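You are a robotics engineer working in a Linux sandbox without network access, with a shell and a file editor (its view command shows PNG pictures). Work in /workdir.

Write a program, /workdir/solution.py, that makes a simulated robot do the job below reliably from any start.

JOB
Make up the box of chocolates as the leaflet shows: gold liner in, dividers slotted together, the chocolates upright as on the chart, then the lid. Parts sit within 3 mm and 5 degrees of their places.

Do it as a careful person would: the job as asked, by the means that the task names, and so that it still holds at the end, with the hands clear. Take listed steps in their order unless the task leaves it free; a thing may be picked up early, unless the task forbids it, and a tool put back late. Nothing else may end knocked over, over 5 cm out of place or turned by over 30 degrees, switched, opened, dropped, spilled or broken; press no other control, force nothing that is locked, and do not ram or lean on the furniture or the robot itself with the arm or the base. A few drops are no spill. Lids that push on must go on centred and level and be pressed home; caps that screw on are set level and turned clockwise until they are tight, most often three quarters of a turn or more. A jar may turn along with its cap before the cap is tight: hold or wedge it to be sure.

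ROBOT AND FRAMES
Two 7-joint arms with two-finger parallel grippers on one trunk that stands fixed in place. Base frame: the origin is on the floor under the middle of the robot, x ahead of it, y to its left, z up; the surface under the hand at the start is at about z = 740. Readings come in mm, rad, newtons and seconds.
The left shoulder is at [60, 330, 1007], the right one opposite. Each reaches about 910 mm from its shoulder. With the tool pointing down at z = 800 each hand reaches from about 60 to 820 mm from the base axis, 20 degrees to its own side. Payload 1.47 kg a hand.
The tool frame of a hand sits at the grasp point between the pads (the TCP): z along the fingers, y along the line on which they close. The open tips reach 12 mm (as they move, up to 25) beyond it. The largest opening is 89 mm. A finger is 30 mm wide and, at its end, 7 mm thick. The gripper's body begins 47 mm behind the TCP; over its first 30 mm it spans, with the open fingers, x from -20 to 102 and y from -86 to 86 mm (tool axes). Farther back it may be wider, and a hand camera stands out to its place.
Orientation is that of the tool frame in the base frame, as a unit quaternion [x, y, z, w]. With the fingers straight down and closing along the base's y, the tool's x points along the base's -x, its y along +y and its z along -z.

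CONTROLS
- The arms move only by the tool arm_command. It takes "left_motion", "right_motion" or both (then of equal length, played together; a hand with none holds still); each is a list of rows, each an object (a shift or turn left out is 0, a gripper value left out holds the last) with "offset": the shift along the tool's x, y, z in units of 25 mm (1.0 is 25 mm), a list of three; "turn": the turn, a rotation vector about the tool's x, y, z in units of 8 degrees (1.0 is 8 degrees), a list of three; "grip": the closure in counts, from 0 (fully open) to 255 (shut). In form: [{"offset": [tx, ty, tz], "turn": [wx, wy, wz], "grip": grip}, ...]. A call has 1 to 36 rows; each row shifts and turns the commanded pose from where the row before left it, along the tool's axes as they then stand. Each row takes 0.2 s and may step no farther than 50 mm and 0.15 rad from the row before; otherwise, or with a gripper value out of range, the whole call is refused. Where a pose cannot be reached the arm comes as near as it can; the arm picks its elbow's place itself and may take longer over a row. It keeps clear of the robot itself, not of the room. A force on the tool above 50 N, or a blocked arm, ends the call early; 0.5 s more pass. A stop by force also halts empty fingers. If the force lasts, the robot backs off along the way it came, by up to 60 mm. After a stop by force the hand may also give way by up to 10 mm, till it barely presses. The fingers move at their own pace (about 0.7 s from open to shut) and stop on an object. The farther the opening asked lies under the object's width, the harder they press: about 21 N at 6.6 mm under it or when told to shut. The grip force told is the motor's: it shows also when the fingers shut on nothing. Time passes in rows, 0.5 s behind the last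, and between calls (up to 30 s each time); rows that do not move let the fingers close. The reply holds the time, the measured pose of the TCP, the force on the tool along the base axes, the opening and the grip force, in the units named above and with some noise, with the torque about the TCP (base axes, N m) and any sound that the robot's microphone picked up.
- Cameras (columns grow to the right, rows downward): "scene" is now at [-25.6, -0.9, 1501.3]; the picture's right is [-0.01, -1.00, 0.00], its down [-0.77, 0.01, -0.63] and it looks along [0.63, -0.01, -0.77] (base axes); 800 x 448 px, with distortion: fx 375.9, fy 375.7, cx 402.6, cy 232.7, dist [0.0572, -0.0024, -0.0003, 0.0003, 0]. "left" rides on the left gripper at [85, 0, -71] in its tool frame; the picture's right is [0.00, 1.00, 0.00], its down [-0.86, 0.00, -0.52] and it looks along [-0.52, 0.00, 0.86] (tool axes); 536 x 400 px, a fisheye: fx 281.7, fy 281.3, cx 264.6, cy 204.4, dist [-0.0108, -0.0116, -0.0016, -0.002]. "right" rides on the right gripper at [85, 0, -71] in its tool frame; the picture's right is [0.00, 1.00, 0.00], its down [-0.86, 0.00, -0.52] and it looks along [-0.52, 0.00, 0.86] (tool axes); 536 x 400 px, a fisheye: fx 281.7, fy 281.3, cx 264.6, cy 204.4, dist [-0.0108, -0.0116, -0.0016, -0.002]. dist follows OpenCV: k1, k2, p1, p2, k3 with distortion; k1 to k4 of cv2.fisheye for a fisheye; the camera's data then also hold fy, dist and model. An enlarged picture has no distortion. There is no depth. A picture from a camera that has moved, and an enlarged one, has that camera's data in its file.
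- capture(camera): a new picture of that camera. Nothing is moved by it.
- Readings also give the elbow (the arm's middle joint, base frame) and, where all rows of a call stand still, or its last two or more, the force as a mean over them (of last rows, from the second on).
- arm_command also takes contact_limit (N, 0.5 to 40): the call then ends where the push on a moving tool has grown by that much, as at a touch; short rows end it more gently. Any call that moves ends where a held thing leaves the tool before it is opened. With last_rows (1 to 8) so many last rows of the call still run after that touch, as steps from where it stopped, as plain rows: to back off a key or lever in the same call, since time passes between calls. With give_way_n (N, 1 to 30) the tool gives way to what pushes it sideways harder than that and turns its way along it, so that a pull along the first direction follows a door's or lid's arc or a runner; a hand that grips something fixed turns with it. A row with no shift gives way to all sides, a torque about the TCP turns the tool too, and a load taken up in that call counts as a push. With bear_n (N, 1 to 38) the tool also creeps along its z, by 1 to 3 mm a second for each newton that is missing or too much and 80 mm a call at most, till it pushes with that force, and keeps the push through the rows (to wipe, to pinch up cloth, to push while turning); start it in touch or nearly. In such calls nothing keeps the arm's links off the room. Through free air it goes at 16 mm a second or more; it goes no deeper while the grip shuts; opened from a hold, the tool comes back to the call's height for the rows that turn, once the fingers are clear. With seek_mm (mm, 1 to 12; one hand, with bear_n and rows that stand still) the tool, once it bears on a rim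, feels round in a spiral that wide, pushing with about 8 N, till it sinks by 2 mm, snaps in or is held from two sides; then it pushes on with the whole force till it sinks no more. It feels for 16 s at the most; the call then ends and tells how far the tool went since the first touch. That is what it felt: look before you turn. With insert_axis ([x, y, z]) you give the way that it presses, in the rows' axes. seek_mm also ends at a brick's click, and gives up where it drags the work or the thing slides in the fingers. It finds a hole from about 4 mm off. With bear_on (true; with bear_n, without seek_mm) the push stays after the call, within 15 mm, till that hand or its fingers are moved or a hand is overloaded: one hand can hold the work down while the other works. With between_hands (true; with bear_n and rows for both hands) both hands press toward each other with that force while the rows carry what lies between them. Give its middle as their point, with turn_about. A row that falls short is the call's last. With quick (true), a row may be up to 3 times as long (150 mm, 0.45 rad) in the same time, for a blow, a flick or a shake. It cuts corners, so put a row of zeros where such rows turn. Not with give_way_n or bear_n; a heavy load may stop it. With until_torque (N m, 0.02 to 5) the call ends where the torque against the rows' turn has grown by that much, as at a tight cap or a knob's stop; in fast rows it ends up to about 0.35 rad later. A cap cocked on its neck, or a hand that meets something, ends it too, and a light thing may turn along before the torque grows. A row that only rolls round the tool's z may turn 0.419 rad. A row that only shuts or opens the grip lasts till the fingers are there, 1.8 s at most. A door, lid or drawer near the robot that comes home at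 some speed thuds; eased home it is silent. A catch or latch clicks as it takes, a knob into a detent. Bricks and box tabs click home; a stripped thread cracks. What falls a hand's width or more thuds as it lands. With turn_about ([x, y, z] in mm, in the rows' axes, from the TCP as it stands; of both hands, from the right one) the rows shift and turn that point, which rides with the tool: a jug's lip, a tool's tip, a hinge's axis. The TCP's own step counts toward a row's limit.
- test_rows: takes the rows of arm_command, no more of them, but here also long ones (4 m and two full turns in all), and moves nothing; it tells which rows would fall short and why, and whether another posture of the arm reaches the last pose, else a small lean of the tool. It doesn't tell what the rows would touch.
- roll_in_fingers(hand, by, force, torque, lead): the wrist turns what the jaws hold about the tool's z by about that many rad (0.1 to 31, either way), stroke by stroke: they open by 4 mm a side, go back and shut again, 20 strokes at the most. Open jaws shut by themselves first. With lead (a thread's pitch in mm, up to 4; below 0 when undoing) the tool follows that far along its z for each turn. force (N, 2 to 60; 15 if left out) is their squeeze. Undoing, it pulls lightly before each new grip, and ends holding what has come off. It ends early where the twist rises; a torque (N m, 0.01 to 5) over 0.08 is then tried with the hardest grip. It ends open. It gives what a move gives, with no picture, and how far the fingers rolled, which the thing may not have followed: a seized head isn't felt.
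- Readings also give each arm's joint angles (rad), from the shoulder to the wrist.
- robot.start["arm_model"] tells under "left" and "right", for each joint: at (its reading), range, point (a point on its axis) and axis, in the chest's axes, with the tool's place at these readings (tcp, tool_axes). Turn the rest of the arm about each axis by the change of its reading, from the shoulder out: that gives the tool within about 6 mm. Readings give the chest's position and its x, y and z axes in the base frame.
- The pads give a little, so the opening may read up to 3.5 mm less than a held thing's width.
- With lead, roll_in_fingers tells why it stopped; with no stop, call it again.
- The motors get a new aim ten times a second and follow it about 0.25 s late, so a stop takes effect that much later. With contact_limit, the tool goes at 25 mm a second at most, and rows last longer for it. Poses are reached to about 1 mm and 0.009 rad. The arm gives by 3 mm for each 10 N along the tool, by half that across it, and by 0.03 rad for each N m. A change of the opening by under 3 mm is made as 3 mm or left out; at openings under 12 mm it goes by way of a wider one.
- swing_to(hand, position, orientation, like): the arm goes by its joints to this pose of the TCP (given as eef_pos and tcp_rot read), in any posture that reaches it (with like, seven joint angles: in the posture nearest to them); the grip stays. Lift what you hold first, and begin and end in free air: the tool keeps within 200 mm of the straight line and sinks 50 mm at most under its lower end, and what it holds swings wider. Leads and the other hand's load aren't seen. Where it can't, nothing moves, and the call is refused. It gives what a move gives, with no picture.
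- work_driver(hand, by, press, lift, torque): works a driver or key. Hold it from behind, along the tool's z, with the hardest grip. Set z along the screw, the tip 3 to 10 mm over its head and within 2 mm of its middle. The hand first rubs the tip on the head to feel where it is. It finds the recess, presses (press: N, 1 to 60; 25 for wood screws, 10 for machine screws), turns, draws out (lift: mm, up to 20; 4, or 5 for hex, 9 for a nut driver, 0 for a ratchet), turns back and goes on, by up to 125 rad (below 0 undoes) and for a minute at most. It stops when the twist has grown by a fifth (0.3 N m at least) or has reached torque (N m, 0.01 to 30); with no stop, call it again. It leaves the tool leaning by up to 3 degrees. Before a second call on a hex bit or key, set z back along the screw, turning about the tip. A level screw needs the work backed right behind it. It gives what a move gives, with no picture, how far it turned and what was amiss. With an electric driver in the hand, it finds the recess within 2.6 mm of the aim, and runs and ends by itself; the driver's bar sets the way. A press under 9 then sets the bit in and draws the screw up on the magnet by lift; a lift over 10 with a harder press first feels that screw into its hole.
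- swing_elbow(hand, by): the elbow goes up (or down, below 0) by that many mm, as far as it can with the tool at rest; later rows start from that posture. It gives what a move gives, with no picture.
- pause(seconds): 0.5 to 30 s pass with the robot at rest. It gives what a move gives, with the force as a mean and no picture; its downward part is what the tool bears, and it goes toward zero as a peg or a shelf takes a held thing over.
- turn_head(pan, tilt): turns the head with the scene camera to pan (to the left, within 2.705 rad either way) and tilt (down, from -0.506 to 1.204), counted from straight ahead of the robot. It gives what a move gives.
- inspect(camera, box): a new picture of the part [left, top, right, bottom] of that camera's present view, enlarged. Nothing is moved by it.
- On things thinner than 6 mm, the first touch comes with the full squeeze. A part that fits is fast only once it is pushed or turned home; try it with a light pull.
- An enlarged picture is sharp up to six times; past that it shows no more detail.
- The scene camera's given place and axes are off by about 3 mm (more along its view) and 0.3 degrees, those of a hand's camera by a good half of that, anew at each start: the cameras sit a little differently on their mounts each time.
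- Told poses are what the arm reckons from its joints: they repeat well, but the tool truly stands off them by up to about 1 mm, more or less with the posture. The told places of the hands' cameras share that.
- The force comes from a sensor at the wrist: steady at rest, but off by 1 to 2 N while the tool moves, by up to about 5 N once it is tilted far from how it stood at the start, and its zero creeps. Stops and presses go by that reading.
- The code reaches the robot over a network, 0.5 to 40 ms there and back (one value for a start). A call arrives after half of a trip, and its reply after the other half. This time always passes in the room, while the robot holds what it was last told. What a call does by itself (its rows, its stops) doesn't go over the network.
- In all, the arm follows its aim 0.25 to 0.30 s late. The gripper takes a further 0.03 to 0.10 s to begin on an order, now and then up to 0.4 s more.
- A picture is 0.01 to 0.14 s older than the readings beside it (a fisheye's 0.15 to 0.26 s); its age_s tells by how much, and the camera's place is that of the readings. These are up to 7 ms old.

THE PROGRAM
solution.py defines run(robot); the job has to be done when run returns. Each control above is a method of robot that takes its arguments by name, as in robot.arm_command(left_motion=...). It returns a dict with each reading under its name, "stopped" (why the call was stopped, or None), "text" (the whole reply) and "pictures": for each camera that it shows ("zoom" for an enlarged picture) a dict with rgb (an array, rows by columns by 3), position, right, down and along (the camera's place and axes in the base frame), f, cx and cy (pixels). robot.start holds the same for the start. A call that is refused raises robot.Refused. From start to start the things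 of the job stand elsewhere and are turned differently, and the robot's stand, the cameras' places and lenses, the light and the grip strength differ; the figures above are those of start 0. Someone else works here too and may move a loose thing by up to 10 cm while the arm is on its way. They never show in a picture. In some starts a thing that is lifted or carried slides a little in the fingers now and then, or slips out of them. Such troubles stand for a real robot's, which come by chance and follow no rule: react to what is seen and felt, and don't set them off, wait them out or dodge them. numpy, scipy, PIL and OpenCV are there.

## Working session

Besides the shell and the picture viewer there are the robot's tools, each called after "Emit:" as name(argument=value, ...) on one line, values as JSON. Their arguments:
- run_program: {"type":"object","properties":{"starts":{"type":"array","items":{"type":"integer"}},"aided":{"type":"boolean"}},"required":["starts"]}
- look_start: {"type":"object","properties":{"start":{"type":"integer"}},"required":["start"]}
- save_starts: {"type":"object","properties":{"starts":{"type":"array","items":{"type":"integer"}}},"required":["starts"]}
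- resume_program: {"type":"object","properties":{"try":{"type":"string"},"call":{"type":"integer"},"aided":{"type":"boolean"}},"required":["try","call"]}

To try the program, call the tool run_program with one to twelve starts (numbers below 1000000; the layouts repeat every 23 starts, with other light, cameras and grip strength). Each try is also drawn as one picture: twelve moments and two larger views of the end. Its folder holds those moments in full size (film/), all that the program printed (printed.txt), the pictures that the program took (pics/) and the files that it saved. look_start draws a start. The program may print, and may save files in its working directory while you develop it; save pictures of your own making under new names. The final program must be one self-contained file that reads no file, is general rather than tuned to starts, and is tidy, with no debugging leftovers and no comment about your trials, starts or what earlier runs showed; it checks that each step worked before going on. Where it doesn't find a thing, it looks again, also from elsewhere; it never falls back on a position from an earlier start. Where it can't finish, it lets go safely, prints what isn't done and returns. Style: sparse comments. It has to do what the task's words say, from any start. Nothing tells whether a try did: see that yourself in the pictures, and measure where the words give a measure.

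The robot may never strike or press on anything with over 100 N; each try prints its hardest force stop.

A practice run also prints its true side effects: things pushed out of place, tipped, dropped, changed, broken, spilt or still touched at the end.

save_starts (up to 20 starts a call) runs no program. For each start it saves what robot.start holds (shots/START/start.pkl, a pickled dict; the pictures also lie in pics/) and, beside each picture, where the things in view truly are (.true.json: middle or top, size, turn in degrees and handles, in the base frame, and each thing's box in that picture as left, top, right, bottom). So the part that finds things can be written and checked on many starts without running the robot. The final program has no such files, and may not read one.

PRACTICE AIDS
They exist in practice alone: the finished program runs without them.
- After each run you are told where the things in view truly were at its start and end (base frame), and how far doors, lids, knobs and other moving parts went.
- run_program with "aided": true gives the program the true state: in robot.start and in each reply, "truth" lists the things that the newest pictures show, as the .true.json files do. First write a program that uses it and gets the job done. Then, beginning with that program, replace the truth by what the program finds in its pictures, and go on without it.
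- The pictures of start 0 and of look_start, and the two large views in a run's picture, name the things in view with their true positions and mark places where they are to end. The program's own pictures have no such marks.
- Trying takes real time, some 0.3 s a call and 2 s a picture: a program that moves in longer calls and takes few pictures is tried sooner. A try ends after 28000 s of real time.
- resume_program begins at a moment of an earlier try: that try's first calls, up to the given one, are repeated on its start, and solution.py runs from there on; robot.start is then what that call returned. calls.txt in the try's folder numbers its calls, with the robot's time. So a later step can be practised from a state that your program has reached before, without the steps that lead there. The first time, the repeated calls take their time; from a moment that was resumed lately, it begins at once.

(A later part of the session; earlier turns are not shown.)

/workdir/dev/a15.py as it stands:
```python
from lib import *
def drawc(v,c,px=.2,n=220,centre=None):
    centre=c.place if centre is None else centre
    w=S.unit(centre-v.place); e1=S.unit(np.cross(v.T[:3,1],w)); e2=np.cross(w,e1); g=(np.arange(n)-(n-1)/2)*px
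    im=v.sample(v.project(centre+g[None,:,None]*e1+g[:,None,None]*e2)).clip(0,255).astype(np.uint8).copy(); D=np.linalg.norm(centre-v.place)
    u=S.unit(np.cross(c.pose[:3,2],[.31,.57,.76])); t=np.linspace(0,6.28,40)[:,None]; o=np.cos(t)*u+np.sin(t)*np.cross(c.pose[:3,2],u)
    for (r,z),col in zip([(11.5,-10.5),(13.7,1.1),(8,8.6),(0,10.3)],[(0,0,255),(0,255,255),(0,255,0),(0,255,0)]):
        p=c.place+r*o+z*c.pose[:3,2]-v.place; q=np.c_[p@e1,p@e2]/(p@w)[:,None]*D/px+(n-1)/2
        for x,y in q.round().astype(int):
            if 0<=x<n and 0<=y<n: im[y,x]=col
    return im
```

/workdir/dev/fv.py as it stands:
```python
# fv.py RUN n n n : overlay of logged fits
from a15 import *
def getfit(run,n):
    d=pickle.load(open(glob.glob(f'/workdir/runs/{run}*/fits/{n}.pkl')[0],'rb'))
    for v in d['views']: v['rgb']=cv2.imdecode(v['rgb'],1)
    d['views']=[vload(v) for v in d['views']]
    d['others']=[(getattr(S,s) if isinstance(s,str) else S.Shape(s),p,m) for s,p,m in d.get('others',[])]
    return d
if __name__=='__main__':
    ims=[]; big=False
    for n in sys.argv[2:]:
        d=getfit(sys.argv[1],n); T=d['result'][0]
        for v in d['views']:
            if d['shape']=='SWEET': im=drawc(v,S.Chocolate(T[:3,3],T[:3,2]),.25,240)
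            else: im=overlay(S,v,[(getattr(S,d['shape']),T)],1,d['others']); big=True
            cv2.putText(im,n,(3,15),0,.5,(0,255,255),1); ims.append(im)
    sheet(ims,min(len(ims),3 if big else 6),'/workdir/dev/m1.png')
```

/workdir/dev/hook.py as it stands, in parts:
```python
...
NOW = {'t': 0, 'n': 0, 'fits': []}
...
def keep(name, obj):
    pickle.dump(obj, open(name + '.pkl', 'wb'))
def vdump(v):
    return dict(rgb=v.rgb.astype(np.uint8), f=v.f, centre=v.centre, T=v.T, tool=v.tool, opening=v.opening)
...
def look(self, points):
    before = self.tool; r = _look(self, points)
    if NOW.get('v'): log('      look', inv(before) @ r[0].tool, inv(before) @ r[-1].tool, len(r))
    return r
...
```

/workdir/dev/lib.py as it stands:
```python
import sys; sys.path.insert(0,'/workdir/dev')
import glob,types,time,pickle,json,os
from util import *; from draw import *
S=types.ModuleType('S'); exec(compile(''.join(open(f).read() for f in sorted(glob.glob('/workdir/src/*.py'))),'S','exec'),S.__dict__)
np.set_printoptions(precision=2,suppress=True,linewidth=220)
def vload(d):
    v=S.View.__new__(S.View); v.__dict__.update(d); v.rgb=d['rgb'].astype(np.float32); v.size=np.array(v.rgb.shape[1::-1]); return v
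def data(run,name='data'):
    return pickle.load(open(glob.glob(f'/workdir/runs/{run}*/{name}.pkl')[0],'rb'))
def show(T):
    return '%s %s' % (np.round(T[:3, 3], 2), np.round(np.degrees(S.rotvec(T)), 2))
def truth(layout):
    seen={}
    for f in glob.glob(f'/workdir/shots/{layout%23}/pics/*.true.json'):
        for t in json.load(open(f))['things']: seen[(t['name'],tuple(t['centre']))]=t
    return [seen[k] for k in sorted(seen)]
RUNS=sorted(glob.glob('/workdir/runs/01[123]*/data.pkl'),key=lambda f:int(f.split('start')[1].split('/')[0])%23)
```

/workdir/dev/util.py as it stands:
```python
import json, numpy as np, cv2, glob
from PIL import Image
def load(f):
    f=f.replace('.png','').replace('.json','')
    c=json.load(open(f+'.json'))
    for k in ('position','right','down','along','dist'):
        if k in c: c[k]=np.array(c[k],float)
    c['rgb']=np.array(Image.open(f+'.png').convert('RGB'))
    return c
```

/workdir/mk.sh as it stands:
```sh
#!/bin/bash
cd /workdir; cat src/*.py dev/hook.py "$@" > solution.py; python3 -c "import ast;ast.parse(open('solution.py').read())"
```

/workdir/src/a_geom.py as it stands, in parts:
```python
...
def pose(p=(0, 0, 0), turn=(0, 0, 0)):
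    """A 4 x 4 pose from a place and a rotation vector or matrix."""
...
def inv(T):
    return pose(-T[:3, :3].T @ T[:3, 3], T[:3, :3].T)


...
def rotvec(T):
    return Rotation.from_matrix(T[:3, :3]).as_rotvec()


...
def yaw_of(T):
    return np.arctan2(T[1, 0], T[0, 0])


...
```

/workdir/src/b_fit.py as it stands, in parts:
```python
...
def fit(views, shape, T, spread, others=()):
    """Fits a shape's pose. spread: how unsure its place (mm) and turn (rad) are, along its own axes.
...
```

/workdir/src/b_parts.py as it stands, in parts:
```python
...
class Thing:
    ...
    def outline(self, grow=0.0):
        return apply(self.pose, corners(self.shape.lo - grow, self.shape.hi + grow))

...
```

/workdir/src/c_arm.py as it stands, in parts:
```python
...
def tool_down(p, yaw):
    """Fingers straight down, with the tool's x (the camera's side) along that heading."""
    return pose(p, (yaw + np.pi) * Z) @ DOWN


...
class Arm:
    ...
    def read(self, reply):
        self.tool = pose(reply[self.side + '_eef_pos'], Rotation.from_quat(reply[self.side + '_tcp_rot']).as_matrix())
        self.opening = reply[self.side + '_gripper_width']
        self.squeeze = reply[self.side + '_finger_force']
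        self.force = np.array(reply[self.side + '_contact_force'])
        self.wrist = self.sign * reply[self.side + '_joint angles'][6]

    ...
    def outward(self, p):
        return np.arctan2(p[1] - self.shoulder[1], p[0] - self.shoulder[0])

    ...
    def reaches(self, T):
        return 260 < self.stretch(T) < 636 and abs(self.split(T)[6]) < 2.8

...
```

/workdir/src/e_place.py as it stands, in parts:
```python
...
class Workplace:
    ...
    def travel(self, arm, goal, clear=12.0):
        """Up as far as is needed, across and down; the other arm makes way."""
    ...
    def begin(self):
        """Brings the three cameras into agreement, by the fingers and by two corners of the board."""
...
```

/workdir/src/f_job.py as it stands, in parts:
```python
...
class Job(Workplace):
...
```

```bash
cd /workdir; for s in 101 102 103; do sed -n '1,/fit_divider/p' runs/022_start$s/log.txt | cut -c1-130 ; done; grep -h '"position"' runs/022_start101/pics/00[0-6]*.json | head; ls runs/022_start101/pics | head -20
```

```text
    1       look [0.   0.07 0.  ] [ 0.   -0.    0.02] [0.   0.07 0.  ] [ 0.   -0.    0.02] 2
    2       look [-0.1   0.06 -0.1 ] [ 0.01 -0.    0.02] [-0.1   0.06 -0.1 ] [ 0.01 -0.    0.02] 1
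    4       look [-0. -0. -0.] [ 0. -0. -0.] [-0. -0. -0.] [ 0. -0. -0.] 2
    5       look [ 0.   -0.01  0.  ] [0. 0. 0.] [ 0.   -0.01  0.  ] [0. 0. 0.] 1
   24       look [ 1.49  0.26 -0.11] [-0.19  0.11  0.02] [ 1.49  0.26 -0.11] [-0.19  0.11  0.02] 1
   30       look [-1.35  0.49  0.17] [-0.11  0.03 -0.09] [-1.35  0.49  0.17] [-0.11  0.03 -0.09] 1
   30    fit #1 begin BOARD [-5.65 -1.13 -0.05] [ 0.   -0.   -0.18] q 0.89
   30 look_round 12 box [571.8   49.56 747.43] [ -7.09  -0.13 173.58] board [745.64 -20.97 739.95] [ 0.   -0.   -0.17]
   30 station_box
   42       look [ 1.25 -0.23 -0.23] [-0.2   0.13 -0.04] [ 1.25 -0.23 -0.23] [-0.2   0.13 -0.04] 1
   42    fit #2 locate BOX [-0.22 -0.27  0.02] [-0.16  0.3   0.06] q 0.95
   45       look [ 1.48 -0.04 -0.25] [-0.14  0.17  0.  ] [ 1.48 -0.04 -0.25] [-0.14  0.17  0.  ] 1
   45    fit #3 locate BOX [0.43 1.24 0.01] [ 0.46 -0.24 -0.2 ] q 0.99
   45    fit #4 locate BOX [-0.27 -0.81 -0.02] [-2.11  0.29  0.17] q 0.94
   53   picked left w 3.3 N 25.3 split [ 0.03 -0.09  0.    0.29] stretch 466 turn None
   54       look [1.12 0.32 0.18] [-0.2   0.14  0.03] [1.11 0.32 0.17] [-0.2   0.14  0.03] 2
   54    fit #5 see_load BOX [ 0.77  0.58 -0.58] [-0.14 -0.25 -0.19] q 0.69
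   54    fit #6 see_load BOX [ 0.8   0.25 -8.58] [-2.13 -0.24 -0.11] q 0.99
   63 fit_liner
   66       look [ 1.3  -0.16  0.13] [-0.16  0.09 -0.02] [ 1.3  -0.17  0.13] [-0.16  0.09 -0.01] 2
   66    fit #7 see_base BOX [-1.43 -1.78 -0.69] [-0.08 -0.   -0.1 ] q 0.97
   70    fit #8 sight_base BOX [ 1.04  0.44 -0.01] [0.01 0.   0.11] q 0.92
   74       look [ 0.68  0.31 -0.01] [-0.25  0.03 -0.02] [ 0.68  0.31 -0.01] [-0.25  0.03 -0.02] 1
   74    fit #9 locate LINER [-0.69  1.44  1.66] [-0.05  0.08 -0.01] q 0.99
   77       look [1.36 0.21 0.33] [-0.19  0.04 -0.03] [1.36 0.21 0.33] [-0.19  0.04 -0.03] 1
   77    fit #10 locate LINER [-1.11 -0.1   0.4 ] [-0.11  0.2  -0.06] q 0.97
   77    fit #11 locate LINER [ 0.97  0.04 -0.49] [ 0.05 -0.23  0.04] q 0.92
   85   picked left w 2.0 N 24.4 split [ 0.   -0.45  0.    0.02] stretch 601 turn None
   90       look [1.23 0.12 0.03] [-0.2   0.15 -0.04] [1.23 0.12 0.03] [-0.2   0.15 -0.04] 1
   90    fit #12 see_load LINER [-0.37  0.28 -0.17] [ 0.05 -0.04  0.16] q 0.53
   90    fit #13 see_load LINER [-0.44 -0.59 -7.52] [0.24 0.65 0.04] q 0.93
   90    fit #14 sight_base BOX [ 1.03 -0.31 -0.  ] [-0.01  0.    0.13] q 1.0
   90   base now [-0.02 -0.75  0.01] [-0.02 -0.    0.02] 1.0
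   99    trim True 8s [ 0.07 -0.21 -0.2 ] [-4.16 -1.21 -2.95]
  103   lowered [ 0.02 -0.26 -2.68] [ 0.18 -0.13  0.14]
  105 fit_divider long divider [ 720.71 -283.56  752.9 ]
    1       look [0.   0.07 0.  ] [ 0.   0.  -0.1] [0.   0.07 0.  ] [ 0.   0.  -0.1] 2
    2       look [-0.    0.11 -0.  ] [ 0.    0.   -0.01] [-0.    0.11 -0.  ] [ 0.    0.   -0.01] 1
    4       look [ 0.    0.01 -0.  ] [-0. -0. -0.] [ 0.  0. -0.] [ 0. -0. -0.] 2
    5       look [ 0.    0.01 -0.  ] [-0. -0. -0.] [ 0.    0.01 -0.  ] [-0. -0. -0.] 1
   24       look [-0.8  -0.76 -0.11] [ 0.11 -0.02 -0.13] [-0.8  -0.76 -0.11] [ 0.11 -0.02 -0.13] 1
   28       look [0.99 0.47 0.3 ] [0.16 0.01 0.01] [0.99 0.47 0.3 ] [0.16 0.01 0.01] 1
   28    fit #1 begin BOARD [-1.22 -2.29  0.02] [0.   0.   0.23] q 1.0
   28 look_round 12 box [563.39  17.63 748.2 ] [ 0.05 -0.13 28.49] board [645.3   30.94 740.02] [0.  0.  0.2]
   28 station_box
   37       look [0.67 0.77 0.01] [ 0.06  0.08 -0.13] [0.67 0.77 0.01] [ 0.06  0.08 -0.13] 1
   37    fit #2 locate BOX [ 1.72 -0.94 -1.65] [-0.24 -0.06  0.05] q 0.95
   40       look [0.77 0.98 0.27] [ 0.04  0.12 -0.12] [0.77 0.98 0.27] [ 0.04  0.12 -0.12] 1
   40    fit #3 locate BOX [-0.43  0.33  1.32] [-0.9   0.12 -0.11] q 0.98
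   40    fit #4 locate BOX [ 0.34 -0.09 -0.92] [ 0.89 -0.13  0.07] q 0.96
   48   picked right w 2.7 N 25.1 split [-0. -0.  0.  0.] stretch 533 turn None
   49       look [0.63 0.77 0.34] [ 0.06  0.04 -0.03] [0.63 0.78 0.35] [ 0.06  0.04 -0.03] 2
   49    fit #5 see_load BOX [-0.56 -1.05 -2.47] [-1.03  0.29  0.44] q 0.99
   49    fit #6 see_load BOX [-0.66 -1.   -1.27] [-2.24  0.24  0.36] q 0.98
   55    stop right stopped in row 8 (right hand): the force on the tool changed by as much as was asked; the commanded pose now l
   57 fit_liner
   66       look [-0.86 -0.59 -0.2 ] [-0.02 -0.07 -0.02] [-0.86 -0.58 -0.2 ] [-0.02 -0.07 -0.02] 2
   66    fit #7 see_base BOX [ 2.11  0.82 -1.31] [-0.06 -0.03 -0.37] q 0.95
   70    fit #8 sight_base BOX [-2.44 -0.74 -0.01] [ 0.07 -0.01  0.26] q 0.82
   74       look [-1.35 -0.28 -0.21] [ 0.06 -0.03 -0.02] [-1.69 -0.06  0.54] [ 0.02 -0.03 -0.01] 2
   74    fit #9 locate LINER [-2.15 -0.12 -0.9 ] [ 0.38  0.17 -0.23] q 0.92
   78       look [-1.24  0.03 -0.17] [ 0.1  -0.01  0.01] [-1.24  0.03 -0.17] [ 0.1  -0.01  0.01] 1
   78    fit #10 locate LINER [ 1.42 -0.25  0.83] [-0.66  0.18 -0.09] q 0.96
   78    fit #11 locate LINER [-0.3   0.3  -0.64] [0.4  0.11 0.09] q 0.93
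   89   picked left w 1.9 N 24.4 split [ 0.01 -0.    0.   -1.45] stretch 586 turn None
   95       look [-1.1  -0.71 -0.05] [0.06 0.06 0.  ] [-1.1  -0.71 -0.05] [0.06 0.06 0.  ] 1
   95    fit #12 see_load LINER [ 0.2  -0.51 -1.07] [-0.52  0.76 -0.22] q 0.96
   95    fit #13 see_load LINER [-0.31 -1.03  1.22] [-0.59  2.49  0.13] q 0.92
   95    fit #14 sight_base BOX [-2.36 -0.81 -0.  ] [-0.   -0.    0.29] q 0.96
   95   base now [ 0.08 -0.07  0.01] [-0.07  0.01  0.03] 0.96
  103    stop left stopped in row 13 (left hand): the force on the tool changed by as much as was asked; the commanded pose now l 
  103   lowered [-0.46  0.31  0.13] [-0.21  0.04  0.05]
  106 fit_divider long divider [ 617.75 -228.21  752.98]
    1       look [ 0.   -0.03  0.  ] [-0.    0.    0.02] [ 0.   -0.03  0.  ] [-0.    0.    0.02] 2
    2       look [-0.01 -0.03 -0.01] [ 0.   -0.    0.02] [-0.01 -0.03 -0.01] [ 0.   -0.    0.02] 1
    4       look [0. 0. 0.] [0. 0. 0.] [0. 0. 0.] [0. 0. 0.] 2
    5       look [ 0.  -0.1  0. ] [0. 0. 0.] [ 0.  -0.1  0. ] [0. 0. 0.] 1
   24       look [ 0.37 -0.78  0.71] [-0.02  0.18 -0.05] [ 0.37 -0.78  0.71] [-0.02  0.18 -0.05] 1
   29       look [0.26 1.37 0.2 ] [-0.08  0.04  0.1 ] [0.26 1.37 0.2 ] [-0.08  0.04  0.1 ] 1
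   29    fit #1 begin BOARD [-7.07 -2.92  0.07] [-0.01  0.01 -0.21] q 0.85
   29 look_round 12 box [641.08  62.49 748.61] [-0.74 -0.67 75.82] board [696.05  79.6  740.07] [-0.01  0.01 -0.04]
   29 station_box
   38       look [-0.37  0.92  0.35] [-0.12  0.    0.09] [-0.37  0.92  0.35] [-0.12  0.    0.09] 1
   38    fit #2 locate BOX [-0.86  0.27 -0.48] [-0.1  -0.05 -0.04] q 1.0
   41       look [-0.28  0.84 -0.17] [-0.08  0.03 -0.  ] [-0.28  0.84 -0.17] [-0.08  0.03 -0.  ] 1
   41    fit #3 locate BOX [ 0.26  0.08 -0.93] [-0.83  0.03 -0.02] q 1.0
   41    fit #4 locate BOX [-0.17 -0.04  0.8 ] [0.83 0.   0.02] q 1.0
   49   picked right w 2.7 N 24.9 split [-0.   -0.02  0.    0.65] stretch 579 turn None
   50       look [-0.44  1.01  0.22] [-0.07  0.11 -0.02] [-0.44  1.01  0.22] [-0.07  0.11 -0.02] 2
   50    fit #5 see_load BOX [ 0.21  1.95 -0.55] [ 0.14 -0.14 -0.04] q 0.93
   50    fit #6 see_load BOX [ 0.29 -1.5  -4.32] [-1.29 -0.11 -0.05] q 0.99
   56    stop right stopped in row 8 (right hand): the force on the tool changed by as much as was asked; the commanded pose now l
   59 fit_liner
   68       look [ 0.13 -0.91  0.5 ] [-0.02  0.25  0.04] [ 0.14 -0.92  0.41] [-0.02  0.26  0.04] 2
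   68    fit #7 see_base BOX [ 0.64 -3.94 -1.46] [0.01 0.07 0.14] q 1.0
   72    fit #8 sight_base BOX [-1.16  0.37  0.01] [-0.07 -0.01 -0.08] q 0.93
   76       look [ 0.19 -0.63  0.32] [0.01 0.12 0.02] [ 0.23 -0.51  0.43] [0.01 0.12 0.02] 2
   76    fit #9 locate LINER [-0.12 -0.53  1.12] [-0.15 -0.05 -0.18] q 0.96
   83       look [ 0.85 -0.16  0.07] [-0.07  0.12 -0.03] [ 0.85 -0.16  0.07] [-0.07  0.12 -0.03] 1
   83    fit #10 locate LINER [-0.1   2.08 -1.64] [0.1  0.17 0.06] q 0.97
   83    fit #11 locate LINER [-0.04 -1.92  1.02] [ 0.03  0.05 -0.  ] q 0.88
   91   picked left w 2.0 N 23.9 split [ 0.   -0.    0.    1.57] stretch 590 turn None
   98       look [ 0.16 -0.84  0.39] [0.05 0.13 0.02] [ 0.16 -0.84  0.29] [0.06 0.13 0.02] 2
   98    fit #12 see_load LINER [ 0.81  2.93 -1.62] [ 0.29 -0.03  0.  ] q 0.97
   98    fit #13 see_load LINER [-0.81  1.49 -2.1 ] [ 1.   -0.07  0.03] q 0.99
   98    fit #14 sight_base BOX [-1.12  0.5   0.  ] [-0.   -0.   -0.08] q 0.73
   98   base now [ 0.04  0.13 -0.01] [0.06 0.01 0.  ] 0.73
  104    stop left stopped in row 13 (left hand): the force on the tool changed by as much as was asked; the commanded pose now l 
  104   lowered [-0.16 -0.04  1.09] [-0.24  0.08 -0.05]
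  107 fit_divider long divider [ 673.02 -184.69  753.08]
{"position": [325.9, 213.4, 1091.3], "right": [0.0015, 1.0, 0.0003], "down": [0.8552, -0.0014, 0.5182], "along": [0.5182, -0.0005, -0.8552], "f": 281.7, "cx": 264.6, "cy": 204.4, "fy": 281.3, "dist": [-0.0108, -0.0116, -0.0016, -0.002], "model": "fisheye", "age_s": 0.247}
{"position": [392.8, -125.3, 1101.8], "right": [0.0, 1.0, -0.0008], "down": [0.8549, 0.0004, 0.5189], "along": [0.5189, -0.0006, -0.8549], "f": 281.7, "cx": 264.6, "cy": 204.4, "fy": 281.3, "dist": [-0.0108, -0.0116, -0.0016, -0.002], "model": "fisheye", "age_s": 0.207}
{"position": [-24.4, -0.6, 1503.0], "right": [-0.0068, -1.0, 0.0], "down": [-0.7588, 0.0052, -0.6513], "along": [0.6513, -0.0044, -0.7588], "f": 288.8, "cx": 402.6, "cy": 232.7, "fy": 288.7, "dist": [0.0572, -0.0024, -0.0003, 0.0003, 0], "model": "radial", "age_s": 0.016}
{"position": [326.0, 213.3, 1091.3], "right": [0.0019, 1.0, 0.0003], "down": [0.8552, -0.0017, 0.5182], "along": [0.5182, -0.0007, -0.8552], "f": 728.4, "cx": 537.5, "cy": 5.3, "age_s": 0.232}
{"position": [326.0, 213.3, 1091.3], "right": [0.0019, 1.0, 0.0003], "down": [0.8552, -0.0017, 0.5182], "along": [0.5182, -0.0007, -0.8552], "f": 724.7, "cx": 1.5, "cy": 6.9, "age_s": 0.229}
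{"position": [326.0, 213.3, 1091.3], "right": [0.0019, 1.0, 0.0002], "down": [0.8552, -0.0017, 0.5182], "along": [0.5182, -0.0008, -0.8552], "f": 895.2, "cx": 268.2, "cy": 36.1, "age_s": 0.243}
000_left.json
000_left.png
000_right.json
000_right.png
000_scene.json
000_scene.png
002_zoom.json
002_zoom.png
003_zoom.json
003_zoom.png
005_zoom.json
005_zoom.png
007_zoom.json
007_zoom.png
008_zoom.json
008_zoom.png
011_zoom.json
011_zoom.png
013_scene.json
013_scene.png
```

```bash
cd /workdir; cat > dev/e30.py <<'E'

def _run(robot):
    job = Job(robot); job.begin(); NOW['v'] = 0
    out = []
    for arm in job.arms:
        out.append(dict(side=arm.side, start=True, mount=arm.mount, fix=arm.fix))
        target = job.box
        for twist in (-2.4, -1.6, -0.8, 0, 0.8, 1.6, 2.4, 0):
            T = tool_down(target.place + 125 * Z, arm.outward(target.place) + twist) @ pose([-28, 0, 0])
            if not arm.reaches(T): continue
            job.travel(arm, T)
            t0 = arm.tool
            v0 = arm.look(target.outline(12))
            r = robot.pause(seconds=1.5); arm.read(r); t1 = arm.tool
            v1 = arm.look(target.outline(12))
            r2 = robot.inspect(camera=arm.side, box=[200, 100, 260, 160])
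            out.append(dict(side=arm.side, twist=twist, t0=t0, t1=t1, v0=[vdump(v) for v in v0], v1=[vdump(v) for v in v1], box=target.pose,
                            keys={k: v for k, v in r2.items() if k != 'pictures'}))
    keep('data', out)
E
./mk.sh dev/e30.py
```

```text
(no output)
```

Emit:
run_program(starts=[102,103])

```text
start 102: the program ran to its end; ended at 125 s after 131 calls; force stops 0; side effects: none; picture: runs/023_start102/film.png
truly, at the start (base frame, mm): red box bottom middle [565.0, 18.0, 754.0], turned 28.0 degrees; gold liner middle [806.0, 326.0, 758.0], turned 6.0 degrees; long divider middle [620.0, -230.0, 762.0], turned -90.0 degrees; long divider middle [650.0, -230.0, 762.0], turned -90.0 degrees; short divider middle [530.0, -230.0, 762.0], turned -90.0 degrees; short divider middle [560.0, -230.0, 762.0], turned -90.0 degrees; short divider middle [590.0, -230.0, 762.0], turned -90.0 degrees; raspberry chocolate middle [519.0, 206.0, 758.0], turned -64.0 degrees; white chocolate middle [337.0, 321.0, 750.0], turned -169.0 degrees; green tea chocolate middle [486.0, 150.0, 758.0], turned -2.0 degrees; dark chocolate middle [560.0, 425.0, 758.0], turned -90.0 degrees; gold foil chocolate middle [367.0, 104.0, 750.0], turned -160.0 degrees; strawberry chocolate middle [622.0, 329.0, 758.0], turned -112.0 degrees; strawberry chocolate middle [509.0, 316.0, 758.0], turned -147.0 degrees; gold foil chocolate middle [721.0, 158.0, 758.0], turned -96.0 degrees; dark chocolate middle [665.0, 393.0, 758.0], turned 175.0 degrees
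truly, at the end (base frame, mm): red box bottom middle [565.0, 18.0, 754.0], turned 28.0 degrees; gold liner middle [806.0, 326.0, 758.0], turned 6.0 degrees; long divider middle [620.0, -230.0, 762.0], turned -90.0 degrees; long divider middle [650.0, -230.0, 762.0], turned -90.0 degrees; short divider middle [530.0, -230.0, 762.0], turned -90.0 degrees; short divider middle [560.0, -230.0, 762.0], turned -90.0 degrees; short divider middle [590.0, -230.0, 762.0], turned -90.0 degrees; raspberry chocolate middle [519.0, 206.0, 758.0], turned -64.0 degrees; white chocolate middle [337.0, 321.0, 750.0], turned -169.0 degrees; green tea chocolate middle [486.0, 150.0, 758.0], turned -2.0 degrees; dark chocolate middle [560.0, 425.0, 758.0], turned -90.0 degrees; gold foil chocolate middle [367.0, 104.0, 750.0], turned -160.0 degrees; strawberry chocolate middle [622.0, 329.0, 758.0], turned -112.0 degrees; strawberry chocolate middle [509.0, 316.0, 758.0], turned -147.0 degrees; gold foil chocolate middle [721.0, 158.0, 758.0], turned -96.0 degrees; dark chocolate middle [665.0, 393.0, 758.0], turned 175.0 degrees

start 103: the program ran to its end; ended at 104 s after 105 calls; force stops 0; side effects: none; picture: runs/023_start103/film.png
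truly, at the start (base frame, mm): red box bottom middle [640.0, 63.0, 755.0], turned -104.0 degrees; gold liner middle [787.0, 330.0, 758.0], turned -90.0 degrees; long divider middle [670.0, -180.0, 762.0], turned -90.0 degrees; long divider middle [700.0, -180.0, 762.0], turned -90.0 degrees; short divider middle [580.0, -180.0, 762.0], turned -90.0 degrees; short divider middle [610.0, -180.0, 762.0], turned -90.0 degrees; short divider middle [640.0, -180.0, 762.0], turned -90.0 degrees; raspberry chocolate middle [610.0, 263.0, 758.0], turned -90.0 degrees; white chocolate middle [558.0, 352.0, 758.0], turned 139.0 degrees; green tea chocolate middle [434.0, 180.0, 750.0], turned -90.0 degrees; dark chocolate middle [580.0, 496.0, 758.0], turned -30.0 degrees; gold foil chocolate middle [469.0, 124.0, 750.0], turned 166.0 degrees; strawberry chocolate middle [609.0, 417.0, 758.0], turned -156.0 degrees; strawberry chocolate middle [610.0, 350.0, 758.0], turned -122.0 degrees; gold foil chocolate middle [806.0, 141.0, 760.0], turned 106.0 degrees; dark chocolate middle [780.0, 494.0, 758.0], turned 89.0 degrees
truly, at the end (base frame, mm): red box bottom middle [640.0, 63.0, 755.0], turned -104.0 degrees; gold liner middle [787.0, 330.0, 758.0], turned -90.0 degrees; long divider middle [670.0, -180.0, 762.0], turned -90.0 degrees; long divider middle [700.0, -180.0, 762.0], turned -90.0 degrees; short divider middle [580.0, -180.0, 762.0], turned -90.0 degrees; short divider middle [610.0, -180.0, 762.0], turned -90.0 degrees; short divider middle [640.0, -180.0, 762.0], turned -90.0 degrees; raspberry chocolate middle [610.0, 263.0, 758.0], turned -90.0 degrees; white chocolate middle [558.0, 352.0, 758.0], turned 139.0 degrees; green tea chocolate middle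 [434.0, 180.0, 750.0], turned -90.0 degrees; dark chocolate middle [580.0, 496.0, 758.0], turned -30.0 degrees; gold foil chocolate middle [469.0, 124.0, 750.0], turned 166.0 degrees; strawberry chocolate middle [609.0, 417.0, 758.0], turned -156.0 degrees; strawberry chocolate middle [610.0, 350.0, 758.0], turned -122.0 degrees; gold foil chocolate middle [806.0, 141.0, 760.0], turned 106.0 degrees; dark chocolate middle [780.0, 494.0, 758.0], turned 89.0 degrees
```

```bash
cd /workdir/dev; cat > a30.py <<'E'
from lib import *
for run in ('023_start102','023_start103'):
    D=data(run)
    for d in D:
        if d.get('start'): mount,fix=d['mount'],d['fix']; print(run,d['side'],'mount',show(mount),'fix',show(fix)); continue
        res=[]
        for k in ('v0','v1'):
            vs=[vload(v) for v in d[k]]
            T,q=S.fit(vs,S.BOX,d['box'],[2,2,1.5,.01,.01,.02]); res.append((T,vs[0].tool))
        T,tool=res[1]
        T2=d['t1']@S.inv(tool)@T
        def sh(T): return '%s yaw %.2f tilt %s'%(np.round(T[:3,3],2),np.degrees(S.yaw_of(T)),np.round(np.degrees(T[:2,2]),2))
        print('%4.1f'%d['twist'],'t0-t1',np.round(d['t0'][:3,3]-d['t1'][:3,3],2),'world cam-read',np.round(tool[:3,3]-d['t1'][:3,3],2),np.round(1000*S.rotvec(tool@S.inv(d['t1'])),1),'| cam',sh(T),'| read',sh(T2),'| first',np.round(res[0][0][:3,3]-T[:3,3],2))
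print(d['keys'])
E
python3 a30.py
```

```text
023_start102 left mount [ 85.6    0.37 -70.4 ] [-24.41 -24.39  87.67] fix [-1.71  1.14 -3.31] [0. 0. 0.]
-2.4 t0-t1 [ 0.1 -0.3  0. ] world cam-read [ 0.2  -0.11  0.33] [-0.7 -0.5 -0. ] | cam [565.74  18.82 746.82] yaw 28.29 tilt [-0.04  0.11] | read [565.47  19.02 746.5 ] yaw 28.29 tilt [-0.01  0.07] | first [-0.02 -0.03  0.17]
-1.6 t0-t1 [-0.1  0.1  0. ] world cam-read [ 0.1   0.79 -0.09] [-0.5 -1.4 -0.9] | cam [565.35  19.8  746.51] yaw 28.30 tilt [0.06 0.01] | read [565.1   19.07 746.61] yaw 28.35 tilt [ 0.14 -0.02] | first [-0.05 -0.04  0.06]
-0.8 t0-t1 [-0.1  0.   0. ] world cam-read [-0.06  0.78  0.49] [ 1.9 -1.1 -0.3] | cam [564.94  19.87 746.85] yaw 28.30 tilt [0.05 0.07] | read [564.88  18.86 746.4 ] yaw 28.32 tilt [0.11 0.17] | first [ 0.02  0.03 -0.04]
 0.0 t0-t1 [0.  0.1 0. ] world cam-read [-0.55  0.73  0.2 ] [ 1.6  0.5 -0.5] | cam [564.27  19.69 746.6 ] yaw 28.28 tilt [-0.08 -0.13] | read [564.89  18.78 746.43] yaw 28.31 tilt [-0.1  -0.04] | first [ 0.07 -0.04  0.13]
 0.8 t0-t1 [ 0.   0.  -0.1] world cam-read [-0.87  0.69  0.4 ] [0.8 0.3 0.5] | cam [563.86  19.07 747.02] yaw 28.35 tilt [-0.2 -0. ] | read [564.77  18.27 746.62] yaw 28.32 tilt [-0.22  0.04] | first [-0.05  0.02  0.02]
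 1.6 t0-t1 [ 0.1  0.  -0.1] world cam-read [-1.37  0.06  0.25] [1.7 0.3 1.2] | cam [563.95  18.37 747.04] yaw 28.32 tilt [-0.26 -0.06] | read [565.4   18.07 746.75] yaw 28.25 tilt [-0.28  0.03] | first [ 0.01 -0.03 -0.06]
 2.4 t0-t1 [ 0.  -0.1  0.1] world cam-read [-0.54 -0.49  0.23] [-0.4 -0.3  0. ] | cam [564.94  18.18 746.93] yaw 28.31 tilt [-0.17 -0.01] | read [565.45  18.72 746.71] yaw 28.31 tilt [-0.15 -0.03] | first [-0.05  0.03  0.02]
 0.0 t0-t1 [-0.1  0.  -0.1] world cam-read [-0.59  0.77  0.11] [1.1 0.8 0.3] | cam [564.15  19.65 746.66] yaw 28.33 tilt [-0.02 -0.07] | read [564.83  18.74 746.58] yaw 28.31 tilt [-0.06 -0.01] | first [0.09 0.06 0.01]
023_start102 right mount [ 84.7   -0.33 -72.1 ] [-24.43 -24.41  87.68] fix [-0.79  1.52  3.08] [0. 0. 0.]
-2.4 t0-t1 [ 0.   0.1 -0.3] world cam-read [ 0.02 -0.56 -0.05] [-1.5 -0.5  1.2] | cam [565.03  18.52 746.89] yaw 28.53 tilt [ 0.07 -0.01] | read [564.91  19.27 746.91] yaw 28.46 tilt [ 0.1 -0.1] | first [-0.11 -0.21 -0.16]
-1.6 t0-t1 [ 0.  -0.1  0.1] world cam-read [ 0.78 -0.67 -0.05] [-0.7 -0.6  1. ] | cam [565.36  18.47 746.46] yaw 28.55 tilt [ 0.07 -0.06] | read [564.48  19.21 746.49] yaw 28.49 tilt [ 0.11 -0.1 ] | first [-0.06  0.03  0.06]
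-0.8 t0-t1 [-0.1 -0.1  0. ] world cam-read [ 1.04 -0.88 -0.15] [ 0.   0.9 -0.5] | cam [565.26  17.98 746.8 ] yaw 28.57 tilt [-0.02  0.  ] | read [564.34  18.87 746.97] yaw 28.60 tilt [-0.07  0.  ] | first [-0.    0.07  0.02]
 0.0 t0-t1 [ 0.   0.  -0.1] world cam-read [ 1.33 -0.01  0.04] [-0.3  0.7 -1. ] | cam [565.56  18.4  746.98] yaw 28.56 tilt [-0.22  0.06] | read [564.29  18.47 746.96] yaw 28.62 tilt [-0.25  0.04] | first [ 0.05 -0.11 -0.04]
 0.8 t0-t1 [ 0.  -0.1 -0.1] world cam-read [ 1.12  0.31 -0.04] [-0.3  0.8 -0.3] | cam [565.7   18.46 746.68] yaw 28.51 tilt [-0.2   0.28] | read [564.68  18.19 746.74] yaw 28.53 tilt [-0.25  0.26] | first [ 0.05 -0.01  0.11]
 1.6 t0-t1 [0.1 0.  0. ] world cam-read [ 0.78  0.41 -0.01] [0.9 1.1 0.6] | cam [565.6   18.27 746.79] yaw 28.57 tilt [-0.05  0.14] | read [564.97  17.76 746.76] yaw 28.54 tilt [-0.12  0.19] | first [-0.03 -0.01 -0.02]
 2.4 t0-t1 [ 0.  -0.1  0. ] world cam-read [0.06 0.17 0.22] [-1.1  0.1  0.8] | cam [565.5   18.54 747.04] yaw 28.52 tilt [0.08 0.04] | read [565.46  18.53 746.82] yaw 28.48 tilt [ 0.07 -0.02] | first [ 0.06  0.1  -0.01]
 0.0 t0-t1 [0. 0. 0.] world cam-read [ 1.45 -0.2   0.02] [ 2.  -1.4  0.1] | cam [565.8   18.12 747.06] yaw 28.59 tilt [-0.25  0.02] | read [564.18  18.07 746.98] yaw 28.58 tilt [-0.17  0.13] | first [0.06 0.21 0.02]
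023_start103 left mount [ 84.8    0.36 -70.7 ] [-24.47 -24.46  87.54] fix [1.   0.29 0.26] [0. 0. 0.]
-2.4 t0-t1 [ 0.1  0.  -0.1] world cam-read [-0.18 -0.11  0.  ] [-1.6  0.7 -1.5] | cam [641.32  62.77 747.8 ] yaw 75.91 tilt [-1.03  0.19] | read [641.6   63.04 747.77] yaw 76.00 tilt [-1.07  0.1 ] | first [ 0.02 -0.12  0.18]
-1.6 t0-t1 [0.  0.1 0.1] world cam-read [ 0.21 -0.07 -0.18] [-1.9 -0.2 -0.5] | cam [641.55  63.43 747.64] yaw 75.88 tilt [-0.94  0.18] | read [641.33  63.72 747.78] yaw 75.90 tilt [-0.92  0.08] | first [ 0.05 -0.11  0.12]
-0.8 t0-t1 [ 0.  -0.1  0. ] world cam-read [ 0.91  0.37 -0.45] [-1.3 -0.6 -0.9] | cam [641.38  63.81 747.26] yaw 75.86 tilt [-0.9   0.03] | read [640.41  63.6  747.67] yaw 75.91 tilt [-0.87 -0.04] | first [0.13 0.15 0.12]
 0.0 t0-t1 [ 0.  -0.1  0. ] world cam-read [ 0.92  0.79 -0.3 ] [-0.2 -2.1 -1.6] | cam [641.03  63.84 747.8 ] yaw 75.89 tilt [-0.85  0.16] | read [639.88  63.12 748.05] yaw 75.98 tilt [-0.73  0.14] | first [-0.04  0.05  0.03]
 0.8 t0-t1 [ 0.1 -0.1  0.2] world cam-read [ 0.52  1.09 -0.24] [ 0.6 -2.8 -2.1] | cam [640.38  63.6  747.46] yaw 75.94 tilt [-0.66  0.23] | read [639.48  62.49 747.63] yaw 76.06 tilt [-0.5   0.27] | first [ 0.03  0.3  -0.35]
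 1.6 t0-t1 [0.1 0.1 0. ] world cam-read [ 0.1   0.76 -0.28] [ 1.1 -1.5 -0.1] | cam [640.42  62.61 747.64] yaw 75.89 tilt [-0.81  0.13] | read [640.14  61.71 747.87] yaw 75.90 tilt [-0.73  0.19] | first [-0.14 -0.05  0.05]
 2.4 t0-t1 [0.1 0.1 0. ] world cam-read [-0.28  0.57  0.09] [ 0.2 -0.3 -1.3] | cam [640.43  62.48 747.83] yaw 75.86 tilt [-0.99  0.21] | read [640.64  61.87 747.73] yaw 75.94 tilt [-0.98  0.22] | first [-0.    0.13 -0.36]
 0.0 t0-t1 [0.  0.  0.1] world cam-read [ 0.76  0.42 -0.49] [-2.1 -2.8 -0.6] | cam [640.95  63.61 747.59] yaw 75.89 tilt [-0.81  0.18] | read [639.84  63.47 747.99] yaw 75.92 tilt [-0.65  0.06] | first [0.09 0.05 0.01]
023_start103 right mount [ 85.   -0.7 -72.3] [-24.41 -24.44  87.54] fix [ 0.79 -0.55 -0.39] [0. 0. 0.]
-0.8 t0-t1 [0.2 0.  0.1] world cam-read [ 0.13 -1.33 -0.08] [-0.1 -2.4 -1.3] | cam [639.87  61.91 748.13] yaw 75.79 tilt [-0.74  0.1 ] | read [639.44  63.29 748.16] yaw 75.86 tilt [-0.6   0.09] | first [ 0.24 -0.05  0.88]
 0.0 t0-t1 [ 0.   0.  -0.1] world cam-read [ 0.6  -1.17 -0.23] [-1.4 -3.3  0.6] | cam [640.27  61.85 747.9 ] yaw 75.86 tilt [-0.62  0.18] | read [639.27  63.18 748.08] yaw 75.83 tilt [-0.43  0.1 ] | first [ 0.14 -0.15 -0.18]
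 0.8 t0-t1 [0. 0. 0.] world cam-read [ 0.8  -0.7  -0.12] [ 0.2 -1.7 -1.3] | cam [640.48  62.2  748.3 ] yaw 75.81 tilt [-0.74  0.06] | read [639.43  62.87 748.41] yaw 75.88 tilt [-0.65  0.07] | first [0.11 0.01 0.09]
 0.0 t0-t1 [ 0.   0.  -0.1] world cam-read [ 0.71 -1.38 -0.1 ] [-1.  -2.3 -1. ] | cam [640.15  61.77 747.96] yaw 75.87 tilt [-0.65  0.13] | read [639.14  63.31 748.03] yaw 75.92 tilt [-0.52  0.07] | first [ 0.15 -0.18 -0.03]
{'stopped': None, 'text': '7.10 times; it has an f, cx and cy of its own', '7.10 times; it has an f, cx and cy of its own': ''}
```

```bash
cd /workdir/dev; python3 fv.py 022_start101 12 13 6 
```

```text
(no output)
```

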